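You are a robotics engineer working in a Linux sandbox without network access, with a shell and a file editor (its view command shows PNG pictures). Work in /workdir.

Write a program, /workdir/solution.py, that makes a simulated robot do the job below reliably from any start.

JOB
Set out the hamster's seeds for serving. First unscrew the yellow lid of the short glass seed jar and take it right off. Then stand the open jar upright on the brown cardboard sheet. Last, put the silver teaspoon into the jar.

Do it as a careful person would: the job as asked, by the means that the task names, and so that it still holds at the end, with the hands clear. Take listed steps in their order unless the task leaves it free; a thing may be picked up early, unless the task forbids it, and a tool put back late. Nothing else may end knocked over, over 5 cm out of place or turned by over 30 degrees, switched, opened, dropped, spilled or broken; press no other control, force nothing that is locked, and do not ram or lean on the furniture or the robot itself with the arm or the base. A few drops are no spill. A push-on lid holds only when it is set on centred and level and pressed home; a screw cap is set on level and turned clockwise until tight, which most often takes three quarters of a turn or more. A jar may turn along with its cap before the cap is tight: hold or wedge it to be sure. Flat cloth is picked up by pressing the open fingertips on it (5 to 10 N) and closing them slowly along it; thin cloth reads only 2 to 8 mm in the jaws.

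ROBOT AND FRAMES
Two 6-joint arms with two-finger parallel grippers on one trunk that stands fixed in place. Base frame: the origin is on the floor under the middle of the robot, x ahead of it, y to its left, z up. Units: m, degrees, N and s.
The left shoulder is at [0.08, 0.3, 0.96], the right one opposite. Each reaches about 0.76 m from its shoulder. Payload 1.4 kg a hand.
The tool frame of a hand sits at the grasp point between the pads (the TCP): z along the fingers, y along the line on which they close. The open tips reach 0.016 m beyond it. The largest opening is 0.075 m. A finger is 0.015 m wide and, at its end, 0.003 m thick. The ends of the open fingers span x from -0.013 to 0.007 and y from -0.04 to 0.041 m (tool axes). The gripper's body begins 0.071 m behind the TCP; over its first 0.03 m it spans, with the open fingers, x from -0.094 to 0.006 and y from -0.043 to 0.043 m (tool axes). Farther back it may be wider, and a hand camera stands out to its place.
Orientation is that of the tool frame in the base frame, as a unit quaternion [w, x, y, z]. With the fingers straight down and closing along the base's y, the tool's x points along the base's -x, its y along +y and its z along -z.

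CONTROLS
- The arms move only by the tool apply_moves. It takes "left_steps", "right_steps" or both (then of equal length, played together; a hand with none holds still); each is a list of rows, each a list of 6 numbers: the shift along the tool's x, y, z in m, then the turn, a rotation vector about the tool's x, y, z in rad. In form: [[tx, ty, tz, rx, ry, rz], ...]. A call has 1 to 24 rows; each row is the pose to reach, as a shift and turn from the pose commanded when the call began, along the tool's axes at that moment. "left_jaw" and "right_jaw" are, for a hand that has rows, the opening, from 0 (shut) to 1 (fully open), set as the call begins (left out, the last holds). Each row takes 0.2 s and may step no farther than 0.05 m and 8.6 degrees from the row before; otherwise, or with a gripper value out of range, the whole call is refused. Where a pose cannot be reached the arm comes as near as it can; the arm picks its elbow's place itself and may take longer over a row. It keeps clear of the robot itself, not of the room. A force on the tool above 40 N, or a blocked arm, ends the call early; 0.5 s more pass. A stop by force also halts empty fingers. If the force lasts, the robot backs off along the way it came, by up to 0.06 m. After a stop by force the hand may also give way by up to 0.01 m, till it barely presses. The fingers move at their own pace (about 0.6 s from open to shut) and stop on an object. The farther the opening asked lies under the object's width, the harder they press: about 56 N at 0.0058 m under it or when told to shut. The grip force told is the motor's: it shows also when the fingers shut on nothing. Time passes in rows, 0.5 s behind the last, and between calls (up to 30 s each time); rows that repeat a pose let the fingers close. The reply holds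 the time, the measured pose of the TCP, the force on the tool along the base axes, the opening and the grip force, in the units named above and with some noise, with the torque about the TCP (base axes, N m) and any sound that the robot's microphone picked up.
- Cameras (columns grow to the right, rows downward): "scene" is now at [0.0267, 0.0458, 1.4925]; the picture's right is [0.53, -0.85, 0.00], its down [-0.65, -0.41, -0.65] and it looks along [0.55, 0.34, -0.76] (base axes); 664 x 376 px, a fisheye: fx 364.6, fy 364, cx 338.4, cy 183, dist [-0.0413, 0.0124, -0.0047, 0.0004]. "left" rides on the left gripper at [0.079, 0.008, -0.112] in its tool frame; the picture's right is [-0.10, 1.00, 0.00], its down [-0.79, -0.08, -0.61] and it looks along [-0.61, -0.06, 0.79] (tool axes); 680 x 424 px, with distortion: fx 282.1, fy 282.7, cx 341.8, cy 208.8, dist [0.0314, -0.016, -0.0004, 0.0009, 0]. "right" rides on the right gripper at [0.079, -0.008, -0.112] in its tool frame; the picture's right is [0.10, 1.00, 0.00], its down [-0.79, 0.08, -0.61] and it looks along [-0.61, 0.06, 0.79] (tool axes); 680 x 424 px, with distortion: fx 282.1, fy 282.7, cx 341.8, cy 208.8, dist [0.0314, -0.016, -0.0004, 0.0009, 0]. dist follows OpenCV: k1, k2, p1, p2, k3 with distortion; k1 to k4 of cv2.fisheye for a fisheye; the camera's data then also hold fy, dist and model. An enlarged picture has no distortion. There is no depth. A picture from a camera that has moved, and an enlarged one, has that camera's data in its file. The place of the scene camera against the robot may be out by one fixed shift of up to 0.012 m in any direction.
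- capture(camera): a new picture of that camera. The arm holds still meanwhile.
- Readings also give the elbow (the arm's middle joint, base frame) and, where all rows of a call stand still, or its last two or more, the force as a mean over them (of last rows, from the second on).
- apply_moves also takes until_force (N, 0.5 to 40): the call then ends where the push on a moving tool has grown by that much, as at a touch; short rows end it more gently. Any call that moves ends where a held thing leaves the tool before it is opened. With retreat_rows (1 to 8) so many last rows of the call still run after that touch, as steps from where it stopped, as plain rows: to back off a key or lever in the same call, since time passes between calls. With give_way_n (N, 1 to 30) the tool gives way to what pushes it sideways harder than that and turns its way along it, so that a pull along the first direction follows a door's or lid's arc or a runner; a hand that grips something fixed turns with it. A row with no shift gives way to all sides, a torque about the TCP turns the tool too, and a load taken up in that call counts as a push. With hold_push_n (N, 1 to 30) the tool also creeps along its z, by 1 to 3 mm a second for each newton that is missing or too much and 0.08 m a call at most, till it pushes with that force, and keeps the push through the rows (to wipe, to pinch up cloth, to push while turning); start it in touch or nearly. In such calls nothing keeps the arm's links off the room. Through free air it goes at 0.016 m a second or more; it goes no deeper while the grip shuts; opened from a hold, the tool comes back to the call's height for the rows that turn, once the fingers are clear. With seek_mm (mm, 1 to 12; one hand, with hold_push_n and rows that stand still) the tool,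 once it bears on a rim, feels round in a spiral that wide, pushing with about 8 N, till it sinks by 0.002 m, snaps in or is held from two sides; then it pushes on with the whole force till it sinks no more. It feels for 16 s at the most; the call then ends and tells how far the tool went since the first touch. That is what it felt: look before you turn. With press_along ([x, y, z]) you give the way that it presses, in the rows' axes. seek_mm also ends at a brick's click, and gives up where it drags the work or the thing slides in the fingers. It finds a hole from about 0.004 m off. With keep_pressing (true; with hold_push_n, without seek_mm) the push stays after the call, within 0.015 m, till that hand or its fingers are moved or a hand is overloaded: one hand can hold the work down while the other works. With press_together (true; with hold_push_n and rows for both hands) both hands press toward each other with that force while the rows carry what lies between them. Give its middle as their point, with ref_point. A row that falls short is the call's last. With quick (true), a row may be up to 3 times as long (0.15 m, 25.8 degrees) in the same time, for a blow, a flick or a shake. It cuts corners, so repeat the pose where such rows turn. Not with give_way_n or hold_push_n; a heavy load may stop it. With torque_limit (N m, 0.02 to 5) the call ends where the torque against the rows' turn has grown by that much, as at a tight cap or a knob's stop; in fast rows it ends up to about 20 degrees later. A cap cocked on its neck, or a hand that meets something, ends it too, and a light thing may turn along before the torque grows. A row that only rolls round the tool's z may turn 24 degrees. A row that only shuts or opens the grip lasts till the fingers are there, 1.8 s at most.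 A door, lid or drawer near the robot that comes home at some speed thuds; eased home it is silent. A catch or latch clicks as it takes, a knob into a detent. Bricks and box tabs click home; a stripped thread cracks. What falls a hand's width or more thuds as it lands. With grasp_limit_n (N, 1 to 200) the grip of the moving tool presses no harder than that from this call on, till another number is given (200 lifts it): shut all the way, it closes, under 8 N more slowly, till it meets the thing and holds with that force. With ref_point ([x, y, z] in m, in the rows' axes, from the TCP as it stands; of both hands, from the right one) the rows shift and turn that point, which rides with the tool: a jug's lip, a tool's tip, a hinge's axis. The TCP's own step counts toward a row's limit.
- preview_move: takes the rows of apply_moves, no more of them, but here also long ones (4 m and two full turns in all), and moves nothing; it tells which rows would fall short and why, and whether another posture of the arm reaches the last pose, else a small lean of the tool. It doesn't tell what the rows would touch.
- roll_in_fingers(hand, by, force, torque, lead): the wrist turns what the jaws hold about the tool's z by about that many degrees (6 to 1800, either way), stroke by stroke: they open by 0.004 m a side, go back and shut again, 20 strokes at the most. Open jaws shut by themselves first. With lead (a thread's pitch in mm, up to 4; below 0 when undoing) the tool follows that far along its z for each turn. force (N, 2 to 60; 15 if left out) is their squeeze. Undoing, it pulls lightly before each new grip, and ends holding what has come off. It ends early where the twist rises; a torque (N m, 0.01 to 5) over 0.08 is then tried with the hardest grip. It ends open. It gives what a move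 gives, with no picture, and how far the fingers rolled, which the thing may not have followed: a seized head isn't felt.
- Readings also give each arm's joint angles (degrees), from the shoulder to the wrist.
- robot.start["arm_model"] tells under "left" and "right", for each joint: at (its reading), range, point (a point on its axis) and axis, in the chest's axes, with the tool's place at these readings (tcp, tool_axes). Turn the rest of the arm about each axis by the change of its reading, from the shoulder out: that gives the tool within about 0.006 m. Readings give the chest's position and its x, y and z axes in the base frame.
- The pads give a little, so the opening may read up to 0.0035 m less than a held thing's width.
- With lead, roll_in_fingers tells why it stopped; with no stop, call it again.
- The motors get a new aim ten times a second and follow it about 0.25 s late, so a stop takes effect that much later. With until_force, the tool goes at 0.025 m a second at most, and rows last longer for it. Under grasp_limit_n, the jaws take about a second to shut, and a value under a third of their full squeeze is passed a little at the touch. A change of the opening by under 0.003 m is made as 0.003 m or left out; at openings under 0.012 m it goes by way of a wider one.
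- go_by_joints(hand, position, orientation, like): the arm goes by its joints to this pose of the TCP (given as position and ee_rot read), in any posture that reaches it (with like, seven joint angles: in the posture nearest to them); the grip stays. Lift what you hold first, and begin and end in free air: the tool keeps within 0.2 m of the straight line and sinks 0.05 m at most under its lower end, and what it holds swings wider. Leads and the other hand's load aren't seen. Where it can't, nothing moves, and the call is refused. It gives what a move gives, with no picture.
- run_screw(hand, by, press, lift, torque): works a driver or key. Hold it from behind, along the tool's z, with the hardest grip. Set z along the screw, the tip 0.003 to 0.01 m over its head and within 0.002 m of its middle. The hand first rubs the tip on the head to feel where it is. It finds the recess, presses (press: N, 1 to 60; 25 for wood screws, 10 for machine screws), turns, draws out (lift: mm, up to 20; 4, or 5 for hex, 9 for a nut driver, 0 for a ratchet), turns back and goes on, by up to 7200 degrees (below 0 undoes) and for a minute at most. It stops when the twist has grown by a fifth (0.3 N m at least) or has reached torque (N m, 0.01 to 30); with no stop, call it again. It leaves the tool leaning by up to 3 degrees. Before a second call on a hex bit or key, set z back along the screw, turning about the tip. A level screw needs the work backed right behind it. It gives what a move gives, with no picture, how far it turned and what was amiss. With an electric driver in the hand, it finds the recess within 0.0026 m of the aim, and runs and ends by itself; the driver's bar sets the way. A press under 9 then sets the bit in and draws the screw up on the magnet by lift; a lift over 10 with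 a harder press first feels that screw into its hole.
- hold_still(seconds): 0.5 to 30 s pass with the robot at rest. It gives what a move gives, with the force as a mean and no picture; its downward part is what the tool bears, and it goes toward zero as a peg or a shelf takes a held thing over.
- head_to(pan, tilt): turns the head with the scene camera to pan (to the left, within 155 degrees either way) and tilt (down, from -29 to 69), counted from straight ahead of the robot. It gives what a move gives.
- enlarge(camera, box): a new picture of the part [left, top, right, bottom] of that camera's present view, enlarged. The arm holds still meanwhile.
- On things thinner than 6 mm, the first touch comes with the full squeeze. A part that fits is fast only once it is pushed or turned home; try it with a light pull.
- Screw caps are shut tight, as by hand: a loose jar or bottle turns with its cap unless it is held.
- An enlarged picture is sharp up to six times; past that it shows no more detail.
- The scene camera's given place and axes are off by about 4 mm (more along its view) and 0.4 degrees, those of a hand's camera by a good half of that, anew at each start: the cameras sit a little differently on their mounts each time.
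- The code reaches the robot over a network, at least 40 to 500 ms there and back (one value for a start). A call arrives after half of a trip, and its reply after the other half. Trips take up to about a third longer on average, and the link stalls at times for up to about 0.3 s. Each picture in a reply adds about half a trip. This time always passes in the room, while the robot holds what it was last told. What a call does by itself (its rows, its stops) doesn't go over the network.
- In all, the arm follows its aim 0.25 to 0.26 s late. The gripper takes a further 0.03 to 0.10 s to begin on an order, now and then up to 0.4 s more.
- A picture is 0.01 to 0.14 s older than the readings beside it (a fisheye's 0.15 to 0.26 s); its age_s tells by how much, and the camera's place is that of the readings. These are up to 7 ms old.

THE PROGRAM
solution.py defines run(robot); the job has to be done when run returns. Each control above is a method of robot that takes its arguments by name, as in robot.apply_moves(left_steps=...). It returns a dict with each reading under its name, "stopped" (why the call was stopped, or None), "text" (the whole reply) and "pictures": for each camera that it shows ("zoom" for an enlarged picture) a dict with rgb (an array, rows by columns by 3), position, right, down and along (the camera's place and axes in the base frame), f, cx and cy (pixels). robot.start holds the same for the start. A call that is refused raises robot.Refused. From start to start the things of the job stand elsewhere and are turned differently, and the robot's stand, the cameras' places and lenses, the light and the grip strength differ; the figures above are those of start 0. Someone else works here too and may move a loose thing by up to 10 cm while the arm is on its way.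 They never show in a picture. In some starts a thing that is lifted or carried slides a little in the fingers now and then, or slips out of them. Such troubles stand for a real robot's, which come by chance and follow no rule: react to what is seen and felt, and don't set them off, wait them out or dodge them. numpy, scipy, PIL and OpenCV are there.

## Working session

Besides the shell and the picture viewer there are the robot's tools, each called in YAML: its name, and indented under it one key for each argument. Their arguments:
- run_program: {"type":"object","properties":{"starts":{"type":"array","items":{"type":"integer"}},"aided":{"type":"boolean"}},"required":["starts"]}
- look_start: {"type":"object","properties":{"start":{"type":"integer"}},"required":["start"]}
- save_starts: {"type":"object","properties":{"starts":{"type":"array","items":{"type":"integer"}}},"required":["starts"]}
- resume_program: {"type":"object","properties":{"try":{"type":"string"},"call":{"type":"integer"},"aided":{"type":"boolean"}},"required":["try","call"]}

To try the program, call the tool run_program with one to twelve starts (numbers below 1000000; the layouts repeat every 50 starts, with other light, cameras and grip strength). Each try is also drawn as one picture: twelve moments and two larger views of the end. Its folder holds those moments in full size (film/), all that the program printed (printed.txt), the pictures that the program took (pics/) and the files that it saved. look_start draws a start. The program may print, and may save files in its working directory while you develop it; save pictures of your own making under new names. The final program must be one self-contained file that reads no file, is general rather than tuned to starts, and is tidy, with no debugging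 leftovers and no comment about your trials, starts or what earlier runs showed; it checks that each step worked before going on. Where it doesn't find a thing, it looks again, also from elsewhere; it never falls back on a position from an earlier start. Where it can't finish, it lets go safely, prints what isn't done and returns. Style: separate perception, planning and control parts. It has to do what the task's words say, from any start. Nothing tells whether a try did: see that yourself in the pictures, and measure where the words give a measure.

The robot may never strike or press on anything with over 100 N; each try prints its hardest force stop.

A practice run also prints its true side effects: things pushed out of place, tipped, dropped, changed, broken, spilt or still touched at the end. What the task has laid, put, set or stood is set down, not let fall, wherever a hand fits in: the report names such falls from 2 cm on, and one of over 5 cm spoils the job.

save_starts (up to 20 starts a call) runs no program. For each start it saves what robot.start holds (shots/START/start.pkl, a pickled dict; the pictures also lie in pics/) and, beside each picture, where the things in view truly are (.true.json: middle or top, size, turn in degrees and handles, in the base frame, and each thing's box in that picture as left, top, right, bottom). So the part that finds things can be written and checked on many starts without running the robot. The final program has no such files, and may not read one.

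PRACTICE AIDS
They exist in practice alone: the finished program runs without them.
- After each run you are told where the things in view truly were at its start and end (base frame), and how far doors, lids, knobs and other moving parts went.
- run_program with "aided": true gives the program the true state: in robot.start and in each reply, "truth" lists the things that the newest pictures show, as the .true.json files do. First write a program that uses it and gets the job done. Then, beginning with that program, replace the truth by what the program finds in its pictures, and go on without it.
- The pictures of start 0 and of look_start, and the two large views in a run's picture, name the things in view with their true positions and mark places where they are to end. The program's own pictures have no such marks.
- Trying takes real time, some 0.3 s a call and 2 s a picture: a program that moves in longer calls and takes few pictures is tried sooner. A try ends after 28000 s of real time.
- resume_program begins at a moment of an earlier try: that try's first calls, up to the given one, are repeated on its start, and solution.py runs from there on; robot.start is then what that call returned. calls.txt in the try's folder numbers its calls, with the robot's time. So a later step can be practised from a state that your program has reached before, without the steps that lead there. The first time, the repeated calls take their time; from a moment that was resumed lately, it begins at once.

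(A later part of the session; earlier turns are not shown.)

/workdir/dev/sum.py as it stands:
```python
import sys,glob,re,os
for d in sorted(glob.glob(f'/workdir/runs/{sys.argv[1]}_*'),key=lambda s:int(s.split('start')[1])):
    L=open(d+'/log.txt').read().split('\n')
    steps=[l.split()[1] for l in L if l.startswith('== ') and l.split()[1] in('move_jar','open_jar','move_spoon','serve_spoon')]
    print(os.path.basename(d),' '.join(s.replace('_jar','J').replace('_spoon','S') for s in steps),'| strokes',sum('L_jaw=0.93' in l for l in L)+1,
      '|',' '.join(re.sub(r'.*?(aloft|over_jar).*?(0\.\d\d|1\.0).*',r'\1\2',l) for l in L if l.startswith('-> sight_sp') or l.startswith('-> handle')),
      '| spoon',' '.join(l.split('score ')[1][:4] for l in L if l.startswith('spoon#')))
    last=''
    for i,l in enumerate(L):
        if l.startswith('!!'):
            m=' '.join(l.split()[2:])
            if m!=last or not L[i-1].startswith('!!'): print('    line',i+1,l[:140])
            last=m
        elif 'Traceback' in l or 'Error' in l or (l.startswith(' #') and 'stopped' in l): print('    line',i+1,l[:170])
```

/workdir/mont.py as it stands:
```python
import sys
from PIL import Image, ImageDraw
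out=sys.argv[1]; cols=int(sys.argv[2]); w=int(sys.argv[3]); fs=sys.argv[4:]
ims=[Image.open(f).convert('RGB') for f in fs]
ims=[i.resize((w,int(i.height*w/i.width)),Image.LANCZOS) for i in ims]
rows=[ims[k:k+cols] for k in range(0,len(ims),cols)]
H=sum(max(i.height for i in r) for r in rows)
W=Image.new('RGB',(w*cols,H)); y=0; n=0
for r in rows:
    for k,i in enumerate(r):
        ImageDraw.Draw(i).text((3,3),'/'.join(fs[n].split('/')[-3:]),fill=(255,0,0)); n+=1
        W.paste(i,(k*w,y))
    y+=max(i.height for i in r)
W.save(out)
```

run_program:
  starts: [73,74,75,76,77,78,79,50,51,102,103,104]
  aided: true

```text
start 73: the program ran to its end; ended at 294 s after 163 calls; force stops 0; side effects: none; picture: runs/024_start73/film.png
truly, at the start (base frame, m): seed jar middle [0.467, -0.137, 0.799], turned 81.0 degrees; cardboard offcut middle [0.524, 0.154, 0.752], turned 166.0 degrees; teaspoon middle [0.428, -0.019, 0.757], turned -178.0 degrees; seed jar lid middle [0.467, -0.137, 0.844], turned 81.0 degrees; speed dial middle [0.712, 0.313, 0.802], turned to 0.0 degrees (shut -120.0, open 120.0); lantern switch middle [0.712, 0.22, 0.798], turned to -11.0 degrees (shut -11.0, open 11.0); water dish middle [0.7, 0.13, 0.765], turned -90.0 degrees; lap reset button middle [0.764, 0.234, 0.814], slid to -0.0 (shut 0.0, open 0.002); sponge middle [0.7, 0.02, 0.766]
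truly, at the end (base frame, m): seed jar middle [0.529, 0.154, 0.803], turned 112.0 degrees; cardboard offcut middle [0.524, 0.154, 0.752], turned 166.0 degrees; teaspoon middle [0.529, 0.158, 0.83], turned -142.0 degrees
truly, parts that move: speed dial turns from -120 (shut) to 120 (open) degrees: 0 at the start, 0 to 0 on the way, 0 at the end; lantern switch turns from -11 (shut) to 11 (open) degrees: -11 at the start, -11 to -11 on the way, -11 at the end; lap reset button slides from 0 (shut) to 2 (open) mm: -0 at the start, -0 to -0 on the way, -0 at the end; spray bottle trigger turns from 0 (shut) to 20 (open) degrees: -0 at the start, -0 to -0 on the way, -0 at the end; direction lever turns from -24 (shut) to 24 (open) degrees: -24 at the start, -24 to -24 on the way, -24 at the end; belt switch turns from -11 (shut) to 11 (open) degrees: -11 at the start, -11 to -11 on the way, -11 at the end
Done: the open jar stands on the cardboard sheet with the teaspoon in it.

start 74: the program ran to its end; ended at 311 s after 197 calls; force stops 0; side effects: none; picture: runs/024_start74/film.png
truly, at the start (base frame, m): seed jar middle [0.485, -0.148, 0.799], turned 94.0 degrees; cardboard offcut middle [0.52, 0.17, 0.752], turned 110.0 degrees; teaspoon middle [0.601, 0.01, 0.757], turned 5.0 degrees; seed jar lid middle [0.485, -0.148, 0.844], turned 94.0 degrees; direction lever middle [0.754, 0.261, 0.814], turned to -24.0 degrees (shut -24.0, open 24.0); speed dial middle [0.762, 0.313, 0.802], turned to 0.0 degrees (shut -120.0, open 120.0); lantern switch middle [0.762, 0.22, 0.798], turned to -11.0 degrees (shut -11.0, open 11.0); water dish middle [0.75, 0.13, 0.765], turned -90.0 degrees; lap reset button middle [0.814, 0.234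, 0.814], slid to -0.0 (shut 0.0, open 0.002)
truly, at the end (base frame, m): seed jar middle [0.522, 0.17, 0.803], turned 146.0 degrees; cardboard offcut middle [0.521, 0.17, 0.752], turned 110.0 degrees; teaspoon middle [0.519, 0.165, 0.829], turned 92.0 degrees
truly, parts that move: direction lever turns from -24 (shut) to 24 (open) degrees: -24 at the start, -24 to -24 on the way, -24 at the end; speed dial turns from -120 (shut) to 120 (open) degrees: 0 at the start, 0 to 0 on the way, 0 at the end; lantern switch turns from -11 (shut) to 11 (open) degrees: -11 at the start, -11 to -11 on the way, -11 at the end; lap reset button slides from 0 (shut) to 2 (open) mm: -0 at the start, -0 to -0 on the way, -0 at the end; spray bottle trigger turns from 0 (shut) to 20 (open) degrees: -0 at the start, -0 to -0 on the way, -0 at the end; belt switch turns from -11 (shut) to 11 (open) degrees: -11 at the start, -11 to -11 on the way, -11 at the end
Starting over, as the jar slipped out of the left hand.
Done: the open jar stands on the cardboard sheet with the teaspoon in it.

start 75: the program ran to its end; ended at 463 s after 262 calls; force stops 0; side effects: none; picture: runs/024_start75/film.png
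truly, at the start (base frame, m): seed jar middle [0.42, -0.079, 0.799], turned -150.0 degrees; cardboard offcut middle [0.563, 0.264, 0.752], turned -107.0 degrees; teaspoon middle [0.561, 0.029, 0.757], turned 83.0 degrees; seed jar lid middle [0.42, -0.079, 0.844], turned -150.0 degrees; lantern switch middle [0.712, 0.27, 0.798], turned to -11.0 degrees (shut -11.0, open 11.0); speed dial middle [0.712, 0.363, 0.802], turned to 0.0 degrees (shut -120.0, open 120.0); water dish middle [0.7, 0.18, 0.765], turned -90.0 degrees; lap reset button middle [0.764, 0.284, 0.814], slid to -0.0 (shut 0.0, open 0.002); sponge middle [0.7, 0.07, 0.766]
truly, at the end (base frame, m): seed jar middle [0.568, 0.262, 0.803], turned -112.0 degrees; cardboard offcut middle [0.563, 0.264, 0.752], turned -107.0 degrees; teaspoon middle [0.579, 0.253, 0.833], turned 137.0 degrees
truly, parts that move: lantern switch turns from -11 (shut) to 11 (open) degrees: -11 at the start, -11 to -11 on the way, -11 at the end; speed dial turns from -120 (shut) to 120 (open) degrees: 0 at the start, 0 to 0 on the way, 0 at the end; lap reset button slides from 0 (shut) to 2 (open) mm: -0 at the start, -0 to -0 on the way, -0 at the end; direction lever turns from -24 (shut) to 24 (open) degrees: -24 at the start, -24 to -24 on the way, -24 at the end; belt switch turns from -11 (shut) to 11 (open) degrees: -11 at the start, -11 to -11 on the way, -11 at the end
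Starting over, as the spoon slipped out of the left hand.
Done: the open jar stands on the cardboard sheet with the teaspoon in it.

start 76: the program ran to its end; ended at 398 s after 204 calls; force stops 0; side effects: none; picture: runs/024_start76/film.png
truly, at the start (base frame, m): seed jar middle [0.644, -0.083, 0.799], turned 47.0 degrees; cardboard offcut middle [0.542, 0.144, 0.752], turned 7.0 degrees; teaspoon middle [0.482, 0.007, 0.757], turned -100.0 degrees; seed jar lid middle [0.644, -0.083, 0.844], turned 47.0 degrees; direction lever middle [0.754, 0.261, 0.814], turned to -24.0 degrees (shut -24.0, open 24.0); speed dial middle [0.762, 0.313, 0.802], turned to 0.0 degrees (shut -120.0, open 120.0); lantern switch middle [0.762, 0.22, 0.798], turned to -11.0 degrees (shut -11.0, open 11.0); water dish middle [0.75, 0.13, 0.765], turned -90.0 degrees; lap reset button middle [0.814, 0.234, 0.814], slid to -0.0 (shut 0.0, open 0.002)
truly, at the end (base frame, m): seed jar middle [0.544, 0.143, 0.803], turned 75.0 degrees; cardboard offcut middle [0.542, 0.144, 0.752], turned 7.0 degrees; teaspoon middle [0.544, 0.152, 0.826], turned -78.0 degrees
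truly, parts that move: direction lever turns from -24 (shut) to 24 (open) degrees: -24 at the start, -24 to -24 on the way, -24 at the end; speed dial turns from -120 (shut) to 120 (open) degrees: 0 at the start, 0 to 0 on the way, 0 at the end; lantern switch turns from -11 (shut) to 11 (open) degrees: -11 at the start, -11 to -11 on the way, -11 at the end; lap reset button slides from 0 (shut) to 2 (open) mm: -0 at the start, -0 to -0 on the way, -0 at the end; spray bottle trigger turns from 0 (shut) to 20 (open) degrees: -0 at the start, -0 to -0 on the way, -0 at the end; belt switch turns from -11 (shut) to 11 (open) degrees: -11 at the start, -11 to -11 on the way, -11 at the end
Done: the open jar stands on the cardboard sheet with the teaspoon in it.

start 77: the program ran to its end; ended at 898 s after 457 calls; force stops 0; side effects: teaspoon on the floor; picture: runs/024_start77/film.png
truly, at the start (base frame, m): seed jar middle [0.529, -0.156, 0.799], turned -55.0 degrees; cardboard offcut middle [0.5, 0.105, 0.752], turned 18.0 degrees; teaspoon middle [0.396, -0.164, 0.757], turned 68.0 degrees; seed jar lid middle [0.529, -0.156, 0.844], turned -55.0 degrees; belt switch middle [0.662, 0.318, 0.798], turned to -11.0 degrees (shut -11.0, open 11.0); speed dial middle [0.662, 0.263, 0.802], turned to 0.0 degrees (shut -120.0, open 120.0); direction lever middle [0.654, 0.211, 0.814], turned to -24.0 degrees (shut -24.0, open 24.0); lantern switch middle [0.662, 0.17, 0.798], turned to -11.0 degrees (shut -11.0, open 11.0); lap reset button middle [0.714, 0.184, 0.814], slid to -0.0 (shut 0.0, open 0.002); water dish middle [0.65, 0.08, 0.765], turned -90.0 degrees; sponge middle [0.65, -0.03, 0.766]; cardboard mini crate middle [0.704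, 0.58, 0.763], turned -54.0 degrees; dusting brush middle [0.83, 0.252, 0.831], turned -91.0 degrees
truly, at the end (base frame, m): seed jar middle [0.503, 0.105, 0.803], turned -25.0 degrees; cardboard offcut middle [0.5, 0.105, 0.752], turned 18.0 degrees; teaspoon middle [0.27, -0.367, 0.007], turned -114.0 degrees; seed jar lid middle [0.388, -0.02, 0.757], turned -89.0 degrees; belt switch middle [0.662, 0.318, 0.798], turned to -11.0 degrees (shut -11.0, open 11.0)
truly, parts that move: belt switch turns from -11 (shut) to 11 (open) degrees: -11 at the start, -11 to -11 on the way, -11 at the end; speed dial turns from -120 (shut) to 120 (open) degrees: 0 at the start, 0 to 0 on the way, 0 at the end; direction lever turns from -24 (shut) to 24 (open) degrees: -24 at the start, -24 to -24 on the way, -24 at the end; lantern switch turns from -11 (shut) to 11 (open) degrees: -11 at the start, -11 to -11 on the way, -11 at the end; lap reset button slides from 0 (shut) to 2 (open) mm: -0 at the start, -0 to -0 on the way, -0 at the end; spray bottle trigger turns from 0 (shut) to 20 (open) degrees: -0 at the start, -0 to -0 on the way, -0 at the end
Starting over, as the jar has slid in the fingers.
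Starting over, as the jar has slid in the fingers.
Starting over, as the spoon is not where it was.
Starting over, as the spoon slipped out of the right hand.
Starting over, as the spoon does not show over the jar.
Starting over, as the spoon is not to be seen.
Starting over, as the spoon is not to be seen.
Starting over, as the spoon is not to be seen.
Starting over, as the spoon is not to be seen.
Starting over, as the spoon is not to be seen.
Starting over, as the spoon is not to be seen.
Starting over, as the spoon is not to be seen.
Starting over, as the spoon is not to be seen.
Not finished: the spoon is not in the jar.

start 78: the program ran to its end; ended at 439 s after 258 calls; force stops 0; side effects: none; picture: runs/024_start78/film.png
truly, at the start (base frame, m): seed jar middle [0.429, -0.106, 0.799], turned 104.0 degrees; cardboard offcut middle [0.462, 0.215, 0.752], turned 4.0 degrees; teaspoon middle [0.409, 0.061, 0.757], turned -124.0 degrees; seed jar lid middle [0.429, -0.106, 0.844], turned 104.0 degrees; lantern switch middle [0.712, 0.27, 0.798], turned to -11.0 degrees (shut -11.0, open 11.0); speed dial middle [0.712, 0.363, 0.802], turned to 0.0 degrees (shut -120.0, open 120.0); water dish middle [0.7, 0.18, 0.765], turned -90.0 degrees; sponge middle [0.7, 0.07, 0.766]
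truly, at the end (base frame, m): seed jar middle [0.461, 0.214, 0.803], turned 145.0 degrees; cardboard offcut middle [0.463, 0.215, 0.752], turned 4.0 degrees; teaspoon middle [0.459, 0.202, 0.828], turned 111.0 degrees
truly, parts that move: lantern switch turns from -11 (shut) to 11 (open) degrees: -11 at the start, -11 to -11 on the way, -11 at the end; speed dial turns from -120 (shut) to 120 (open) degrees: 0 at the start, 0 to 0 on the way, 0 at the end; spray bottle trigger turns from 0 (shut) to 20 (open) degrees: -0 at the start, -0 to -0 on the way, -0 at the end; direction lever turns from -24 (shut) to 24 (open) degrees: -24 at the start, -24 to -24 on the way, -24 at the end; lap reset button slides from 0 (shut) to 2 (open) mm: -0 at the start, -0 to -0 on the way, -0 at the end; belt switch turns from -11 (shut) to 11 (open) degrees: -11 at the start, -11 to -11 on the way, -11 at the end
Starting over, as the jar has slid in the fingers.
Starting over, as the spoon is not where it was.
Done: the open jar stands on the cardboard sheet with the teaspoon in it.

start 79: the program ran to its end; ended at 334 s after 176 calls; force stops 0; side effects: none; picture: runs/024_start79/film.png
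truly, at the start (base frame, m): seed jar middle [0.435, -0.143, 0.799], turned 69.0 degrees; cardboard offcut middle [0.389, 0.207, 0.752], turned -171.0 degrees; teaspoon middle [0.372, 0.082, 0.757], turned 135.0 degrees; seed jar lid middle [0.435, -0.143, 0.844], turned 69.0 degrees; direction lever middle [0.654, 0.261, 0.814], turned to -24.0 degrees (shut -24.0, open 24.0); speed dial middle [0.662, 0.313, 0.802], turned to 0.0 degrees (shut -120.0, open 120.0); lantern switch middle [0.662, 0.22, 0.798], turned to -11.0 degrees (shut -11.0, open 11.0); water dish middle [0.65, 0.13, 0.765], turned -90.0 degrees; lap reset button middle [0.714, 0.234, 0.814], slid to -0.0 (shut 0.0, open 0.002); sponge middle [0.65, 0.02, 0.766]; dusting brush middle [0.83, 0.302, 0.831], turned -91.0 degrees; brush pot middle [0.83, 0.32, 0.793], turned -90.0 degrees; red mini plate middle [0.747, 0.571, 0.808], turned -82.0 degrees
truly, at the end (base frame, m): seed jar middle [0.391, 0.206, 0.803], turned 103.0 degrees; cardboard offcut middle [0.389, 0.207, 0.752], turned -171.0 degrees; teaspoon middle [0.383, 0.211, 0.829], turned -19.0 degrees; belt switch middle [0.662, 0.368, 0.798], turned to -11.0 degrees (shut -11.0, open 11.0); speed dial middle [0.662, 0.313, 0.802], turned to 0.0 degrees (shut -120.0, open 120.0); direction lever middle [0.654, 0.261, 0.814], turned to -24.0 degrees (shut -24.0, open 24.0); seed jar lid middle [0.535, -0.098, 0.757], turned 32.0 degrees
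truly, parts that move: direction lever turns from -24 (shut) to 24 (open) degrees: -24 at the start, -24 to -24 on the way, -24 at the end; speed dial turns from -120 (shut) to 120 (open) degrees: 0 at the start, 0 to 0 on the way, 0 at the end; lantern switch turns from -11 (shut) to 11 (open) degrees: -11 at the start, -11 to -11 on the way, -11 at the end; lap reset button slides from 0 (shut) to 2 (open) mm: -0 at the start, -0 to -0 on the way, -0 at the end; belt switch turns from -11 (shut) to 11 (open) degrees: -11 at the start, -11 to -11 on the way, -11 at the end; spray bottle trigger turns from 0 (shut) to 20 (open) degrees: -0 at the start, -0 to -0 on the way, -0 at the end
Starting over, as the spoon is not where it was.
Done: the open jar stands on the cardboard sheet with the teaspoon in it.

start 50: the program ran to its end; ended at 323 s after 203 calls; force stops 0; side effects: none; picture: runs/024_start50/film.png
truly, at the start (base frame, m): seed jar middle [0.601, -0.068, 0.799], turned -46.0 degrees; cardboard offcut middle [0.539, 0.235, 0.752], turned 58.0 degrees; teaspoon middle [0.49, 0.062, 0.757], turned 117.0 degrees; seed jar lid middle [0.601, -0.068, 0.844], turned -46.0 degrees; lantern switch middle [0.712, 0.27, 0.798], turned to -11.0 degrees (shut -11.0, open 11.0); speed dial middle [0.712, 0.363, 0.802], turned to 0.0 degrees (shut -120.0, open 120.0); water dish middle [0.7, 0.18, 0.765], turned -90.0 degrees; lap reset button middle [0.764, 0.284, 0.814], slid to -0.0 (shut 0.0, open 0.002); sponge middle [0.7, 0.07, 0.766]
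truly, at the end (base frame, m): seed jar middle [0.553, 0.228, 0.803], turned -7.0 degrees; cardboard offcut middle [0.539, 0.235, 0.752], turned 58.0 degrees; teaspoon middle [0.558, 0.218, 0.831], turned 129.0 degrees
truly, parts that move: lantern switch turns from -11 (shut) to 11 (open) degrees: -11 at the start, -11 to -11 on the way, -11 at the end; speed dial turns from -120 (shut) to 120 (open) degrees: 0 at the start, 0 to 0 on the way, 0 at the end; lap reset button slides from 0 (shut) to 2 (open) mm: -0 at the start, -0 to -0 on the way, -0 at the end; spray bottle trigger turns from 0 (shut) to 20 (open) degrees: -0 at the start, -0 to -0 on the way, -0 at the end; direction lever turns from -24 (shut) to 24 (open) degrees: -24 at the start, -24 to -24 on the way, -24 at the end; belt switch turns from -11 (shut) to 11 (open) degrees: -11 at the start, -11 to -11 on the way, -11 at the end
Done: the open jar stands on the cardboard sheet with the teaspoon in it.

start 51: the program ran to its end; ended at 339 s after 186 calls; force stops 0; side effects: none; picture: runs/024_start51/film.png
truly, at the start (base frame, m): seed jar middle [0.437, -0.096, 0.799], turned 16.0 degrees; cardboard offcut middle [0.481, 0.274, 0.752], turned -9.0 degrees; teaspoon middle [0.538, -0.015, 0.757], turned -172.0 degrees; seed jar lid middle [0.437, -0.096, 0.844], turned 16.0 degrees; lantern switch middle [0.712, 0.27, 0.798], turned to -11.0 degrees (shut -11.0, open 11.0); speed dial middle [0.712, 0.363, 0.802], turned to 0.0 degrees (shut -120.0, open 120.0); belt switch middle [0.712, 0.418, 0.798], turned to -11.0 degrees (shut -11.0, open 11.0); water dish middle [0.7, 0.18, 0.765], turned -90.0 degrees; lap reset button middle [0.764, 0.284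, 0.814], slid to -0.0 (shut 0.0, open 0.002); sponge middle [0.7, 0.07, 0.766]
truly, at the end (base frame, m): seed jar middle [0.49, 0.277, 0.803], turned 65.0 degrees; cardboard offcut middle [0.481, 0.274, 0.752], turned -9.0 degrees; teaspoon middle [0.494, 0.27, 0.827], turned 107.0 degrees
truly, parts that move: lantern switch turns from -11 (shut) to 11 (open) degrees: -11 at the start, -11 to -11 on the way, -11 at the end; speed dial turns from -120 (shut) to 120 (open) degrees: 0 at the start, 0 to 0 on the way, 0 at the end; belt switch turns from -11 (shut) to 11 (open) degrees: -11 at the start, -11 to -11 on the way, -11 at the end; lap reset button slides from 0 (shut) to 2 (open) mm: -0 at the start, -0 to -0 on the way, -0 at the end; spray bottle trigger turns from 0 (shut) to 20 (open) degrees: -0 at the start, -0 to -0 on the way, -0 at the end; direction lever turns from -24 (shut) to 24 (open) degrees: -24 at the start, -24 to -24 on the way, -24 at the end
Done: the open jar stands on the cardboard sheet with the teaspoon in it.

start 102: the program ran to its end; ended at 340 s after 202 calls; force stops 0; side effects: none; picture: runs/024_start102/film.png
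truly, at the start (base frame, m): seed jar middle [0.618, -0.142, 0.799], turned -81.0 degrees; cardboard offcut middle [0.566, 0.234, 0.752], turned -45.0 degrees; teaspoon middle [0.478, -0.008, 0.757], turned 113.0 degrees; seed jar lid middle [0.618, -0.142, 0.844], turned -81.0 degrees; direction lever middle [0.754, 0.261, 0.814], turned to -24.0 degrees (shut -24.0, open 24.0); speed dial middle [0.762, 0.313, 0.802], turned to 0.0 degrees (shut -120.0, open 120.0); lantern switch middle [0.762, 0.22, 0.798], turned to -11.0 degrees (shut -11.0, open 11.0); water dish middle [0.75, 0.13, 0.765], turned -90.0 degrees; lap reset button middle [0.814, 0.234, 0.814], slid to -0.0 (shut 0.0, open 0.002)
truly, at the end (base frame, m): seed jar middle [0.571, 0.233, 0.803], turned -38.0 degrees; cardboard offcut middle [0.566, 0.234, 0.752], turned -45.0 degrees; teaspoon middle [0.575, 0.236, 0.828], turned -13.0 degrees
truly, parts that move: direction lever turns from -24 (shut) to 24 (open) degrees: -24 at the start, -24 to -24 on the way, -24 at the end; speed dial turns from -120 (shut) to 120 (open) degrees: 0 at the start, 0 to 0 on the way, 0 at the end; lantern switch turns from -11 (shut) to 11 (open) degrees: -11 at the start, -11 to -11 on the way, -11 at the end; lap reset button slides from 0 (shut) to 2 (open) mm: -0 at the start, -0 to -0 on the way, -0 at the end; spray bottle trigger turns from 0 (shut) to 20 (open) degrees: -0 at the start, -0 to -0 on the way, -0 at the end; belt switch turns from -11 (shut) to 11 (open) degrees: -11 at the start, -11 to -11 on the way, -11 at the end
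Done: the open jar stands on the cardboard sheet with the teaspoon in it.

start 103: the program ran to its end; ended at 345 s after 209 calls; force stops 0; side effects: none; picture: runs/024_start103/film.png
truly, at the start (base frame, m): seed jar middle [0.588, -0.108, 0.799], turned 161.0 degrees; cardboard offcut middle [0.487, 0.227, 0.752], turned 118.0 degrees; teaspoon middle [0.475, 0.063, 0.757], turned -135.0 degrees; seed jar lid middle [0.588, -0.108, 0.844], turned 161.0 degrees; direction lever middle [0.704, 0.261, 0.814], turned to -24.0 degrees (shut -24.0, open 24.0); speed dial middle [0.712, 0.313, 0.802], turned to 0.0 degrees (shut -120.0, open 120.0); belt switch middle [0.712, 0.368, 0.798], turned to -11.0 degrees (shut -11.0, open 11.0); lantern switch middle [0.712, 0.22, 0.798], turned to -11.0 degrees (shut -11.0, open 11.0); water dish middle [0.7, 0.13, 0.765], turned -90.0 degrees; lap reset button middle [0.764, 0.234, 0.814], slid to -0.0 (shut 0.0, open 0.002); sponge middle [0.7, 0.02, 0.766]
truly, at the end (base frame, m): seed jar middle [0.489, 0.238, 0.803], turned -152.0 degrees; cardboard offcut middle [0.487, 0.227, 0.752], turned 118.0 degrees; teaspoon middle [0.484, 0.23, 0.825], turned 84.0 degrees
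truly, parts that move: direction lever turns from -24 (shut) to 24 (open) degrees: -24 at the start, -24 to -24 on the way, -24 at the end; speed dial turns from -120 (shut) to 120 (open) degrees: 0 at the start, 0 to 0 on the way, 0 at the end; belt switch turns from -11 (shut) to 11 (open) degrees: -11 at the start, -11 to -11 on the way, -11 at the end; lantern switch turns from -11 (shut) to 11 (open) degrees: -11 at the start, -11 to -11 on the way, -11 at the end; lap reset button slides from 0 (shut) to 2 (open) mm: -0 at the start, -0 to -0 on the way, -0 at the end; spray bottle trigger turns from 0 (shut) to 20 (open) degrees: -0 at the start, -0 to -0 on the way, -0 at the end
Done: the open jar stands on the cardboard sheet with the teaspoon in it.

start 104: the program ran to its end; ended at 352 s after 231 calls; force stops 0; side effects: none; picture: runs/024_start104/film.png
truly, at the start (base frame, m): seed jar middle [0.492, -0.077, 0.799], turned 94.0 degrees; cardboard offcut middle [0.504, 0.111, 0.752], turned 126.0 degrees; teaspoon middle [0.642, -0.047, 0.757], turned -156.0 degrees; seed jar lid middle [0.492, -0.077, 0.844], turned 94.0 degrees; direction lever middle [0.754, 0.311, 0.814], turned to -24.0 degrees (shut -24.0, open 24.0); lantern switch middle [0.762, 0.27, 0.798], turned to -11.0 degrees (shut -11.0, open 11.0); speed dial middle [0.762, 0.363, 0.802], turned to 0.0 degrees (shut -120.0, open 120.0); water dish middle [0.75, 0.18, 0.765], turned -90.0 degrees; belt switch middle [0.762, 0.418, 0.798], turned to -11.0 degrees (shut -11.0, open 11.0); lap reset button middle [0.814, 0.284, 0.814], slid to -0.0 (shut 0.0, open 0.002); sponge middle [0.75, 0.07, 0.766]
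truly, at the end (base frame, m): seed jar middle [0.51, 0.112, 0.803], turned 115.0 degrees; cardboard offcut middle [0.504, 0.111, 0.752], turned 126.0 degrees; teaspoon middle [0.756, -0.021, 0.757], turned -151.0 degrees
truly, parts that move: direction lever turns from -24 (shut) to 24 (open) degrees: -24 at the start, -24 to -24 on the way, -24 at the end; lantern switch turns from -11 (shut) to 11 (open) degrees: -11 at the start, -11 to -11 on the way, -11 at the end; speed dial turns from -120 (shut) to 120 (open) degrees: 0 at the start, 0 to 0 on the way, 0 at the end; belt switch turns from -11 (shut) to 11 (open) degrees: -11 at the start, -11 to -11 on the way, -11 at the end; lap reset button slides from 0 (shut) to 2 (open) mm: -0 at the start, -0 to -0 on the way, -0 at the end; spray bottle trigger turns from 0 (shut) to 20 (open) degrees: -0 at the start, -0 to -0 on the way, -0 at the end
Starting over, as the spoon is not where it was.
Starting over, as the right hand missed the spoon.
Starting over, as the right hand missed the spoon.
Starting over, as the spoon cannot be laid anywhere better.
Starting over, as the spoon cannot be laid anywhere better.
Starting over, as the spoon cannot be laid anywhere better.
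Starting over, as the spoon cannot be laid anywhere better.
Starting over, as the spoon cannot be laid anywhere better.
Starting over, as the spoon cannot be laid anywhere better.
Starting over, as the spoon cannot be laid anywhere better.
Starting over, as the spoon cannot be laid anywhere better.
Starting over, as the spoon cannot be laid anywhere better.
Starting over, as the spoon cannot be laid anywhere better.
Starting over, as the spoon cannot be laid anywhere better.
Not finished: the spoon is not in the jar.
```

```bash
cd /workdir; python3 dev/sum.py 024 | cut -c1-170
```

```text
024_start50 openJ moveJ openJ moveJ serveS | strokes 5 | aloft0.70 aloft0.76 over_jar1.0 | spoon 0.96 0.96 0.96 0.96 0.89 0.73
024_start51 openJ moveJ serveS moveS serveS | strokes 4 | aloft0.74 over_jar1.0 | spoon 0.99 0.99 0.99 0.88 0.69 0.99 0.90 0.80
024_start73 openJ moveJ serveS | strokes 5 | aloft0.68 over_jar1.0 | spoon 0.94 0.94 0.94 0.71 0.71
024_start74 openJ moveJ moveJ serveS | strokes 5 | aloft0.75 aloft0.74 over_jar1.0 | spoon 0.98 0.98 0.97 0.98 0.93 0.73
    line 125  #104 173s L=4 p[480 -156 856] d[-6 7 -15] h-47 F[1 1 -1] T-0.02 w43.8 jar[479 -142 801]y98t5 stopped in row 4 (left hand): the held thing left the tool; the
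    line 127 !! move_jar the jar slipped out of the left hand
024_start75 openJ moveJ openJ moveJ serveS moveS serveS serveS moveS serveS | strokes 4 | aloft0.88 aloft0.91 over_jar1.0 | spoon 0.95 0.95 0.95 0.95 0.91 0.70 0.97 0.94 
    line 256  #193 333s L=24 p[538 -8 833] d[6 -2 -0] h-81 F[0 0 0] T-0.01 w0.0 jar[568 262 803]y-112t0 spoon[500 8 757]y95t13 stopped in row 10 (left hand): the held thi
    line 257 !! aim_spoon the spoon slipped out of the left hand
024_start76 openJ moveJ openJ moveJ serveS | strokes 6 | aloft0.80 over_jar1.0 | spoon 0.90 0.89 0.89 0.90 0.86 0.58 0.61
024_start77 openJ moveJ openJ moveJ moveJ moveJ serveS serveS serveS | strokes 7 | aloft0.58 aloft0.34 over_jar0.02 over_jar0.04 over_jar0.02 over_jar0.02 over_jar0.04 ov
    line 213 !! move_jar the jar has slid in the fingers
    line 252 !! move_jar the jar has slid in the fingers
    line 330 !! take_spoon the spoon is not where it was
    line 361  #260 448s R=24 p[470 -207 855] d[3 -2 -0] h62 F[-1 0 0] T-0.01 w0.0 jar[503 105 803]y-25t0 spoon[489 -168 757]y53t13 stopped in row 4 (right hand): the held
    line 362 !! aim_spoon the spoon slipped out of the right hand
    line 406 !! aim_spoon the spoon does not show over the jar
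024_start78 openJ moveJ moveJ serveS moveS serveS serveS moveS serveS | strokes 4 | aloft0.63 aloft0.68 over_jar1.0 | spoon 0.95 0.95 0.95 0.95 0.89 0.80 0.96 0.92 0.17 0
    line 117 !! move_jar the jar has slid in the fingers
    line 244 !! take_spoon the spoon is not where it was
024_start79 openJ moveJ serveS serveS | strokes 5 | aloft0.73 over_jar1.0 | spoon 0.90 0.90 0.90 0.86 0.28 0.98 0.91 0.81
    line 172 !! take_spoon the spoon is not where it was
024_start102 openJ moveJ openJ moveJ serveS | strokes 5 | aloft0.75 over_jar1.0 | spoon 0.96 0.97 0.97 0.97 0.91 0.80
024_start103 openJ moveJ openJ moveJ serveS | strokes 5 | aloft0.61 aloft0.67 over_jar1.0 | spoon 0.98 0.98 0.98 0.98 0.94 0.75
024_start104 openJ moveJ serveS moveS serveS moveS serveS moveS serveS moveS serveS moveS serveS moveS serveS moveS serveS moveS serveS moveS serveS moveS serveS moveS se
    line 163 !! take_spoon the spoon is not where it was
    line 198 !! take_spoon the right hand missed the spoon
    line 244 !! take_spoon the right hand missed the spoon
    line 262 !! move_spoon the spoon cannot be laid anywhere better
    line 275 !! move_spoon the spoon cannot be laid anywhere better
    line 288 !! move_spoon the spoon cannot be laid anywhere better
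    line 301 !! move_spoon the spoon cannot be laid anywhere better
    line 314 !! move_spoon the spoon cannot be laid anywhere better
    line 327 !! move_spoon the spoon cannot be laid anywhere better
    line 340 !! move_spoon the spoon cannot be laid anywhere better
    line 353 !! move_spoon the spoon cannot be laid anywhere better
    line 366 !! move_spoon the spoon cannot be laid anywhere better
    line 379 !! move_spoon the spoon cannot be laid anywhere better
    line 392 !! move_spoon the spoon cannot be laid anywhere better
```

```bash
cd /workdir; f(){ sed -E 's/ d\[[^]]*\]//; s/ jar\[[^ ]* [^ ]* [^ ]*\]y[-0-9]*t[0-9]*//; s/stopped in row.*/STOP/; s/ T-?[0-9.]+//' | cut -c1-150; }; echo 77; sed -n '338,410p' runs/024_start77/log.txt | grep -v -E '^(look|note (jar|sheet|lid))' | f; echo 104; sed -n '150,262p' runs/024_start104/log.txt | grep -v -E '^(look|note (jar|sheet|lid))' | f
```

```text
77
note spoon [492 -156] y60 score 0.98 err[5 0] y61
spoon#243 scene score 0.95 spoon[490 -158] err[3 -2] y60 moved[-2 -2] 
== serve_spoon
== take_spoon ('right', np.float64(-0.045), 0, 60, False)
 #245 424s R=2 R_jaw=1.0 gl=200.0 p[269 -401 950] h-0 F[1 0 -1] w74.9 spoon[487 -156 757]y61t13  
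 #246 428s R=14 p[470 -200 860] h60 F[-8 -4 -2] w74.9 spoon[487 -156 757]y61t13  
spoon#247 right score 0.96 spoon[491 -158] err[4 -2] y61 moved[1 0] hand[-1 -0 -0]
 #248 430s R=2 R_jaw=0.53 gl=200.0 p[470 -200 860] h60 F[-5 -1 0] w40.0 spoon[487 -156 757]y61t13  
 #249 432s R=5 p[466 -206 784] h61 F[2 2 2] w40.0 spoon[487 -156 757]y61t13  
spoon#250 right score 0.78 spoon[491 -158] err[4 -2] y62 moved[0 -0] hand[-1 0 1]
 #251 434s R=2 R_jaw=0.53 gl=200.0 p[465 -205 784] h61 F[0 0 2] w40.0 spoon[487 -156 757]y61t13  
 #252 435s R=2 p[465 -206 783] h62 F[-4 -1 1] w40.0 spoon[487 -156 757]y61t13  
 #253 436s R=2 p[465 -206 784] h62 F[-3 0 -2] w40.0 spoon[487 -156 757]y61t13  
 #254 438s R=5 p[466 -206 772] h62 F[0 0 2] w40.0 spoon[487 -156 757]y61t13  
 #255 440s R=3 p[465 -206 765] h62 F[0 1 5] w40.0 spoon[487 -156 757]y61t13  
 #256 441s R=3 p[465 -205 765] h62 F[0 0 7] w40.0 spoon[487 -156 757]y61t13  
 #257 442s R=3 p[465 -206 764] h62 F[-1 -1 9] w40.0 spoon[487 -156 757]y61t13  
-> lower True
 #258 444s R=2 R_jaw=0.0 gl=200.0 p[471 -205 765] h62 F[-1 -1 7] w1.6 spoon[493 -155 761]y56t87  
 #259 446s R=6 p[465 -207 788] h62 F[-1 0 -3] w1.6 spoon[486 -157 783]y56t86  
== aim_spoon
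 #260 448s R=24 p[470 -207 855] h62 F[-1 0 0] w0.0 spoon[489 -168 757]y53t13 STOP
!! aim_spoon the spoon slipped out of the right hand
!! serve_spoon the spoon slipped out of the right hand
== withdraw
== release
 #261 450s R=2 R_jaw=1.0 gl=200.0 p[470 -206 856] h62 F[0 1 0] w74.6 spoon[489 -168 757]y53t13  
 #262 453s R=8 p[452 -241 921] h62 F[0 1 -1] w74.6 spoon[489 -168 757]y53t13  
 #263 457s R=16 p[271 -401 951] h0 F[3 0 0] w74.6 spoon[489 -168 757]y53t13  
== survey
note spoon [494 -170] y55 score 0.97 err[5 -2] y53
spoon#267 scene score 0.95 spoon[492 -171] err[3 -3] y53 moved[-2 -1] 
== serve_spoon
== take_spoon ('right', np.float64(-0.045), 0, 60, False)
 #269 464s R=2 R_jaw=1.0 gl=200.0 p[271 -401 951] h0 F[3 0 1] w74.6 spoon[489 -168 757]y53t13  
 #270 468s R=13 p[466 -207 857] h53 F[-8 -3 -1] w74.6 spoon[489 -168 757]y53t13  
spoon#271 right score 0.96 spoon[493 -171] err[4 -3] y54 moved[1 0] hand[-0 -0 -0]
 #272 470s R=2 R_jaw=0.53 gl=200.0 p[466 -206 857] h53 F[-3 -2 0] w39.7 spoon[489 -168 757]y53t13  
 #273 472s R=5 p[459 -217 781] h54 F[0 0 1] w39.7 spoon[489 -168 757]y53t13  
 #274 473s R=2 p[459 -215 782] h54 F[0 1 -2] w39.7 spoon[489 -168 757]y53t13  
 #275 474s R=2 p[462 -215 784] h54 F[-1 0 -2] w39.7 spoon[489 -168 757]y53t13  
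spoon#276 right score 0.79 spoon[493 -171] err[4 -3] y55 moved[-0 -0] hand[-0 0 1]
 #277 477s R=2 R_jaw=0.53 gl=200.0 p[462 -214 785] h54 F[-1 1 -3] w39.7 spoon[489 -168 757]y53t13  
 #278 478s R=2 p[462 -215 787] h55 F[-1 0 -2] w39.7 spoon[489 -168 757]y53t13  
 #279 480s R=5 p[461 -214 778] h55 F[0 0 2] w39.7 spoon[489 -168 757]y53t13  
 #280 481s R=5 p[460 -215 765] h55 F[-1 0 4] w39.7 spoon[489 -168 757]y53t13  
 #281 483s R=3 p[460 -215 765] h55 F[-6 -2 4] w39.7 spoon[489 -168 757]y53t13  
 #282 484s R=3 p[460 -215 764] h55 F[-7 0 9] w39.4 spoon[489 -168 757]y53t13  
-> lower True
 #283 486s R=2 R_jaw=0.0 gl=200.0 p[465 -214 765] h55 F[-6 1 7] w7.4 spoon[491 -166 757]y55t19  
 #284 488s R=6 p[462 -214 790] h55 F[0 0 -2] w3.5 spoon[512 -196 781]y11t75  
== aim_spoon
 #285 494s R=24 p[495 11 1026] h-28 F[-9 -3 -3] w4.8 spoon[510 3 977]y-49t71  
 #286 498s R=16 p[493 99 999] h-71 F[0 0 1] w4.8 spoon[451 95 955]y-150t125  
 #287 499s R=2 p[490 97 977] h-71 F[-3 0 -3] w4.8 spoon[445 93 934]y-151t128  
 #288 500s R=4 p[491 97 993] h-72 F[4 2 0] w4.8 spoon[446 94 950]y-151t127  
-> sight_spoon_aloft (array([326, 327]), np.float64(0.5817016949386342))
 #290 507s R=6 p[491 63 989] h-73 F[7 1 0] w5.1 spoon[445 70 947]y-163t132  
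-> sight_spoon_aloft (array([379, 339]), np.float64(0.3406565791073673))
!! aim_spoon the spoon does not show over the jar
!! serve_spoon the spoon does not show over the jar
== withdraw
== lay_down
 #292 517s R=24 p[447 -31 833] h13 F[6 2 -2] w5.1 spoon[485 -56 807]y-41t55  
104
note spoon [642 -44] y205 score 0.85 err[0 3] y-156
spoon#122 scene score 0.98 spoon[642 -43] err[-0 4] y205 moved[-0 1] 
== serve_spoon
== move_spoon
== take_spoon ('right', np.float64(0.005), 0, 52, True)
 #123 204s R=2 R_jaw=1.0 gl=200.0 p[267 -404 949] h-2 F[1 0 0] w74.9 spoon[642 -47 757]y-156t0  
 #124 209s R=21 p[567 -78 834] h25 F[-6 -3 -1] w74.9 spoon[642 -47 757]y-156t0  
spoon#125 right score 0.80 spoon[640 -43] err[-2 4] y204 moved[-2 0] hand[8 3 6]
 #126 211s R=2 R_jaw=0.53 gl=200.0 p[576 -75 841] h24 F[-6 -3 0] w40.0 spoon[642 -47 757]y-156t0  
 #127 213s R=6 p[627 -48 781] h24 F[-4 -2 1] w40.0 spoon[728 -75 757]y-156t0  
spoon#128 right score 0.13 spoon[640 -43] err[-88 32] y204 moved[0 0] hand[0 0 0]
!! take_spoon the spoon is not where it was
!! move_spoon the spoon is not where it was
!! serve_spoon the spoon is not where it was
== withdraw
 #129 219s R=24 p[268 -396 947] h-0 F[5 0 2] w40.0 spoon[728 -75 757]y-156t0  
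== survey
note spoon [728 -70] y205 score 0.91 err[0 5] y-156
spoon#133 scene score 0.98 spoon[728 -70] err[0 5] y205 moved[0 0] 
== serve_spoon
== move_spoon
== take_spoon ('right', np.float64(0.046), 0, 46, True)
 #134 226s R=2 R_jaw=1.0 gl=200.0 p[268 -396 948] h-0 F[3 0 0] w74.9 spoon[728 -75 757]y-156t0  
 #135 231s R=21 p[631 -108 813] h25 F[0 -1 0] w74.9 spoon[728 -75 757]y-156t0  
spoon#136 right score 0.66 spoon[727 -70] err[-1 5] y204 moved[-1 0] hand[3 -0 4]
 #137 233s R=2 R_jaw=0.87 gl=200.0 p[635 -108 818] h25 F[-3 -3 1] w65.0 spoon[728 -75 757]y-156t0  
 #138 234s R=4 p[679 -88 787] h24 F[5 2 1] w65.0 spoon[728 -75 757]y-156t0  
 #139 236s R=3 p[670 -94 772] h24 F[1 0 0] w65.0 spoon[728 -75 757]y-156t0  
 #140 237s R=3 p[673 -93 777] h24 F[-5 -2 0] w65.0 spoon[728 -75 757]y-156t0  
spoon#141 right score 0.57 spoon[727 -70] err[-1 5] y204 moved[0 0] hand[0 0 0]
 #142 239s R=2 R_jaw=0.87 gl=200.0 p[673 -93 777] h24 F[-3 -2 -1] w65.0 spoon[728 -75 757]y-156t0  
 #143 240s R=2 p[674 -93 777] h24 F[-2 0 -1] w65.0 spoon[728 -75 757]y-156t0  
 #144 241s R=5 p[673 -92 766] h24 F[-2 -1 2] w65.0 spoon[728 -75 757]y-156t0  
 #145 243s R=3 p[676 -93 761] h24 F[-1 0 2] w65.0 spoon[728 -75 757]y-156t0  
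 #146 244s R=3 p[674 -91 757] h24 F[-2 0 2] w65.0 spoon[728 -75 757]y-156t0  
 #147 245s R=3 p[675 -93 755] h24 F[-4 -1 2] w65.0 spoon[728 -75 757]y-156t0  
 #148 246s R=3 p[675 -93 749] h24 F[-4 -2 2] w65.0 spoon[728 -75 757]y-156t0  
 #149 248s R=3 p[675 -92 749] h24 F[2 0 1] w65.0 spoon[728 -75 757]y-156t0  
 #150 249s R=3 p[676 -92 748] h24 F[-1 0 3] w65.0 spoon[728 -75 757]y-156t0  
-> lower True
 #151 251s R=2 R_jaw=0.0 gl=200.0 p[675 -92 745] h24 F[-4 0 3] w0.0 spoon[737 -38 757]y-135t5  
!! take_spoon the right hand missed the spoon
!! move_spoon the right hand missed the spoon
!! serve_spoon the right hand missed the spoon
== withdraw
== release
 #152 252s R=2 R_jaw=1.0 gl=200.0 p[685 -109 749] h22 F[-2 -3 3] w74.9 spoon[737 -38 757]y-135t5  
 #153 254s R=8 p[626 -116 789] h24 F[6 2 0] w74.9 spoon[737 -38 757]y-135t5  
 #154 259s R=21 p[268 -399 950] h0 F[1 -1 1] w74.9 spoon[737 -38 757]y-135t5  
== survey
note spoon [738 -34] y225 score 0.87 err[1 4] y-135
spoon#158 scene score 0.92 spoon[737 -33] err[0 5] y227 moved[-1 1] 
== serve_spoon
== move_spoon
== take_spoon ('right', np.float64(0.046), -30, 43, True)
 #159 265s R=2 R_jaw=1.0 gl=200.0 p[268 -399 950] h0 F[1 1 1] w74.9 spoon[737 -38 757]y-135t5  
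 #160 271s R=23 p[639 -65 807] h17 F[-2 -1 0] w74.9 spoon[737 -38 757]y-135t5  
spoon#161 right score 0.60 spoon[737 -31] err[0 7] y227 moved[0 2] hand[4 -2 8]
 #162 272s R=2 R_jaw=0.87 gl=200.0 p[643 -68 815] h16 F[-5 -2 1] w65.0 spoon[737 -38 757]y-135t5  
 #163 274s R=5 p[690 -67 767] h17 F[11 4 -2] w65.0 spoon[737 -38 757]y-135t5  
 #164 276s R=3 p[699 -66 787] h16 F[8 4 -1] w65.0 spoon[737 -38 757]y-135t5  
 #165 277s R=3 p[689 -69 774] h17 F[-8 -2 1] w65.0 spoon[737 -38 757]y-135t5  
 #166 278s R=2 p[692 -69 771] h16 F[11 4 -3] w65.0 spoon[737 -38 757]y-135t5  
 #167 279s R=3 p[697 -67 790] h17 F[-11 -5 -1] w65.0 spoon[737 -38 757]y-135t5  
 #168 280s R=3 p[697 -66 787] h17 F[2 2 1] w65.0 spoon[737 -38 757]y-135t5  
 #169 282s R=3 p[692 -69 769] h17 F[-7 -2 0] w65.0 spoon[737 -38 757]y-135t5  
spoon#170 right score 0.65 spoon[737 -32] err[-0 6] y226 moved[-1 -1] hand[-1 1 -0]
 #171 283s R=2 R_jaw=0.87 gl=200.0 p[694 -67 774] h17 F[6 2 0] w65.0 spoon[737 -38 757]y-135t5  
 #172 284s R=2 p[691 -68 775] h16 F[-13 -6 2] w65.0 spoon[737 -38 757]y-135t5  
 #173 286s R=2 p[690 -69 775] h16 F[-13 -4 0] w65.0 spoon[737 -38 757]y-135t5  
 #174 287s R=2 p[695 -67 775] h16 F[8 3 -1] w65.0 spoon[737 -38 757]y-135t5  
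 #175 288s R=2 p[690 -70 771] h16 F[-10 -5 -1] w65.0 spoon[737 -38 757]y-135t5  
 #176 289s R=3 p[694 -67 777] h16 F[9 3 -2] w65.0 spoon[737 -38 757]y-135t5  
 #177 291s R=5 p[690 -70 766] h16 F[-13 -5 1] w65.0 spoon[737 -38 757]y-135t5  
 #178 292s R=4 p[700 -65 772] h16 F[4 2 2] w65.0 spoon[737 -38 757]y-135t5  
 #179 294s R=5 p[694 -67 762] h16 F[-6 -2 1] w65.0 spoon[737 -38 757]y-135t5  
 #180 295s R=3 p[693 -68 755] h16 F[-10 -5 2] w65.0 spoon[737 -38 757]y-135t5  
 #181 296s R=3 p[695 -66 753] h16 F[-4 -1 2] w65.0 spoon[737 -38 757]y-135t5  
 #182 298s R=3 p[696 -68 753] h16 F[4 2 0] w65.0 spoon[737 -38 757]y-135t5  
 #183 299s R=3 p[696 -66 753] h16 F[9 4 2] w65.0 spoon[737 -38 757]y-135t5  
-> lower True
 #184 300s R=2 R_jaw=0.0 gl=200.0 p[693 -62 750] h16 F[-2 0 1] w0.0 spoon[756 -21 757]y-151t0  
!! take_spoon the right hand missed the spoon
!! move_spoon the right hand missed the spoon
!! serve_spoon the right hand missed the spoon
== withdraw
== release
 #185 302s R=2 R_jaw=1.0 gl=200.0 p[699 -76 754] h14 F[3 -1 4] w74.9 spoon[756 -21 757]y-151t0  
 #186 304s R=8 p[640 -86 786] h14 F[-3 -2 -2] w74.9 spoon[756 -21 757]y-151t0  
 #187 309s R=22 p[276 -402 960] h1 F[6 -1 2] w74.9 spoon[756 -21 757]y-151t0  
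== survey
note spoon [756 -16] y210 score 0.91 err[0 5] y-151
spoon#191 scene score 0.96 spoon[756 -16] err[0 5] y210 moved[0 -0] 
== serve_spoon
== move_spoon
!! move_spoon the spoon cannot be laid anywhere better
```

```bash
cd /workdir; f(){ sed -E 's/ d\[[^]]*\]//; s/ jar\[[^ ]* [^ ]* [^ ]*\]y[-0-9]*t[0-9]*//; s/stopped in row.*/STOP/; s/ T-?[0-9.]+//' | cut -c1-150; }; sed -n '410,428p' runs/024_start77/log.txt | grep -v -E '^(look|note (jar|sheet|lid))' | f; ls runs/024_start77/v2[789]*; python3 mont.py /tmp/m.jpg 3 440 runs/024_start77/v276_right.jpg runs/024_start77/v289_scene.jpg runs/024_start77/v291_scene.jpg
```

```text
 #292 517s R=24 p[447 -31 833] h13 F[6 2 -2] w5.1 spoon[485 -56 807]y-41t55  
 #293 519s R=7 p[436 -96 791] h28 F[2 1 -1] w5.4 spoon[483 -117 786]y-30t62  
 #294 521s R=5 p[440 -94 788] h28 F[-2 -2 1] w5.4 spoon[488 -115 784]y-30t61  
 #295 522s R=5 p[440 -95 777] h29 F[0 0 2] w5.4 spoon[487 -116 773]y-30t62  
 #296 524s R=5 p[440 -94 769] h29 F[0 -1 3] w5.4 spoon[488 -116 765]y-30t62  
 #297 526s R=3 p[441 -94 769] h28 F[-3 -1 6] w5.4 spoon[488 -116 765]y-31t62  
 #298 527s R=3 p[440 -94 769] h28 F[-2 -2 7] w5.4 spoon[488 -116 765]y-31t62  
-> lower True
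== release
 #299 529s R=2 R_jaw=0.53 gl=200.0 p[456 -92 776] h28 F[0 1 6] w40.3 spoon[498 -148 765]y-59t58  
 #300 531s R=6 p[413 -111 800] h29 F[3 2 -4] w40.3 spoon[452 -166 783]y-60t63  
note spoon [486 -66] y32 score 1.00 err[34 100] y-60
 #301 535s R=16 p[268 -399 951] h-0 F[0 2 -2] w40.3 spoon[266 -469 929]y-92t93  
== survey
runs/024_start77/v271_right.jpg
runs/024_start77/v276_right.jpg
runs/024_start77/v289_scene.jpg
runs/024_start77/v291_scene.jpg
```

View /tmp/m.jpg

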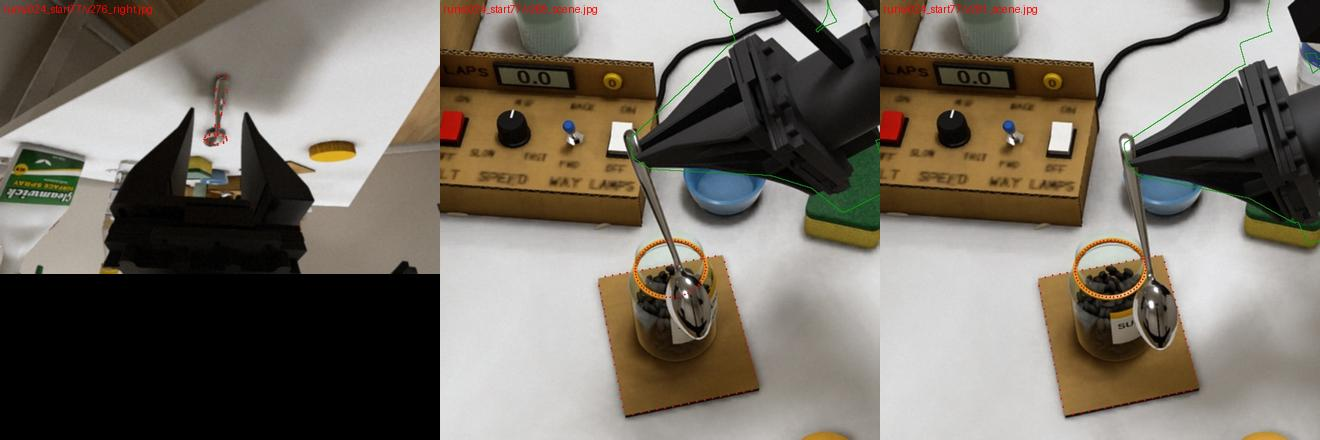

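```bash
cd /workdir; sed -n '296,302p' runs/024_start77/calls.txt | cut -c1-150; cat > solution.py <<'E'
import numpy as np, cv2
def run(robot):
    def say(tag,r):
        t=[t for t in r.get('truth',[]) if t['name']=='teaspoon']
        print(tag,np.round(r['right_position'],3),r['right_grip_width'],[(x['centre'],x.get('yaw'),x.get('tilt')) for x in t],r['stopped'])
        return r
    def pic(n):
        cv2.imwrite(f'h{n}.png',robot.capture(camera='right')['pictures']['right']['rgb'][...,::-1])
    z=[[0]*6]*2
    pic(0)
    say('hold',robot.hold_still(seconds=3))
    say('shut',robot.apply_moves(right_steps=z,right_jaw=0.0,grasp_limit_n=10)); pic(1)
    say('open',robot.apply_moves(right_steps=z,right_jaw=1.0,grasp_limit_n=200)); pic(2)
    say('shake',robot.apply_moves(right_steps=[[0,.02,0,0,0,0],[0,-.02,0,0,0,0]]*3+z,quick=True)); pic(3)
E
```

```text
296 524.4 s apply_moves
297 525.8 s apply_moves
298 527.2 s apply_moves
299 528.6 s apply_moves
300 530.6 s apply_moves
301 534.8 s apply_moves
302 535.1 s capture
```

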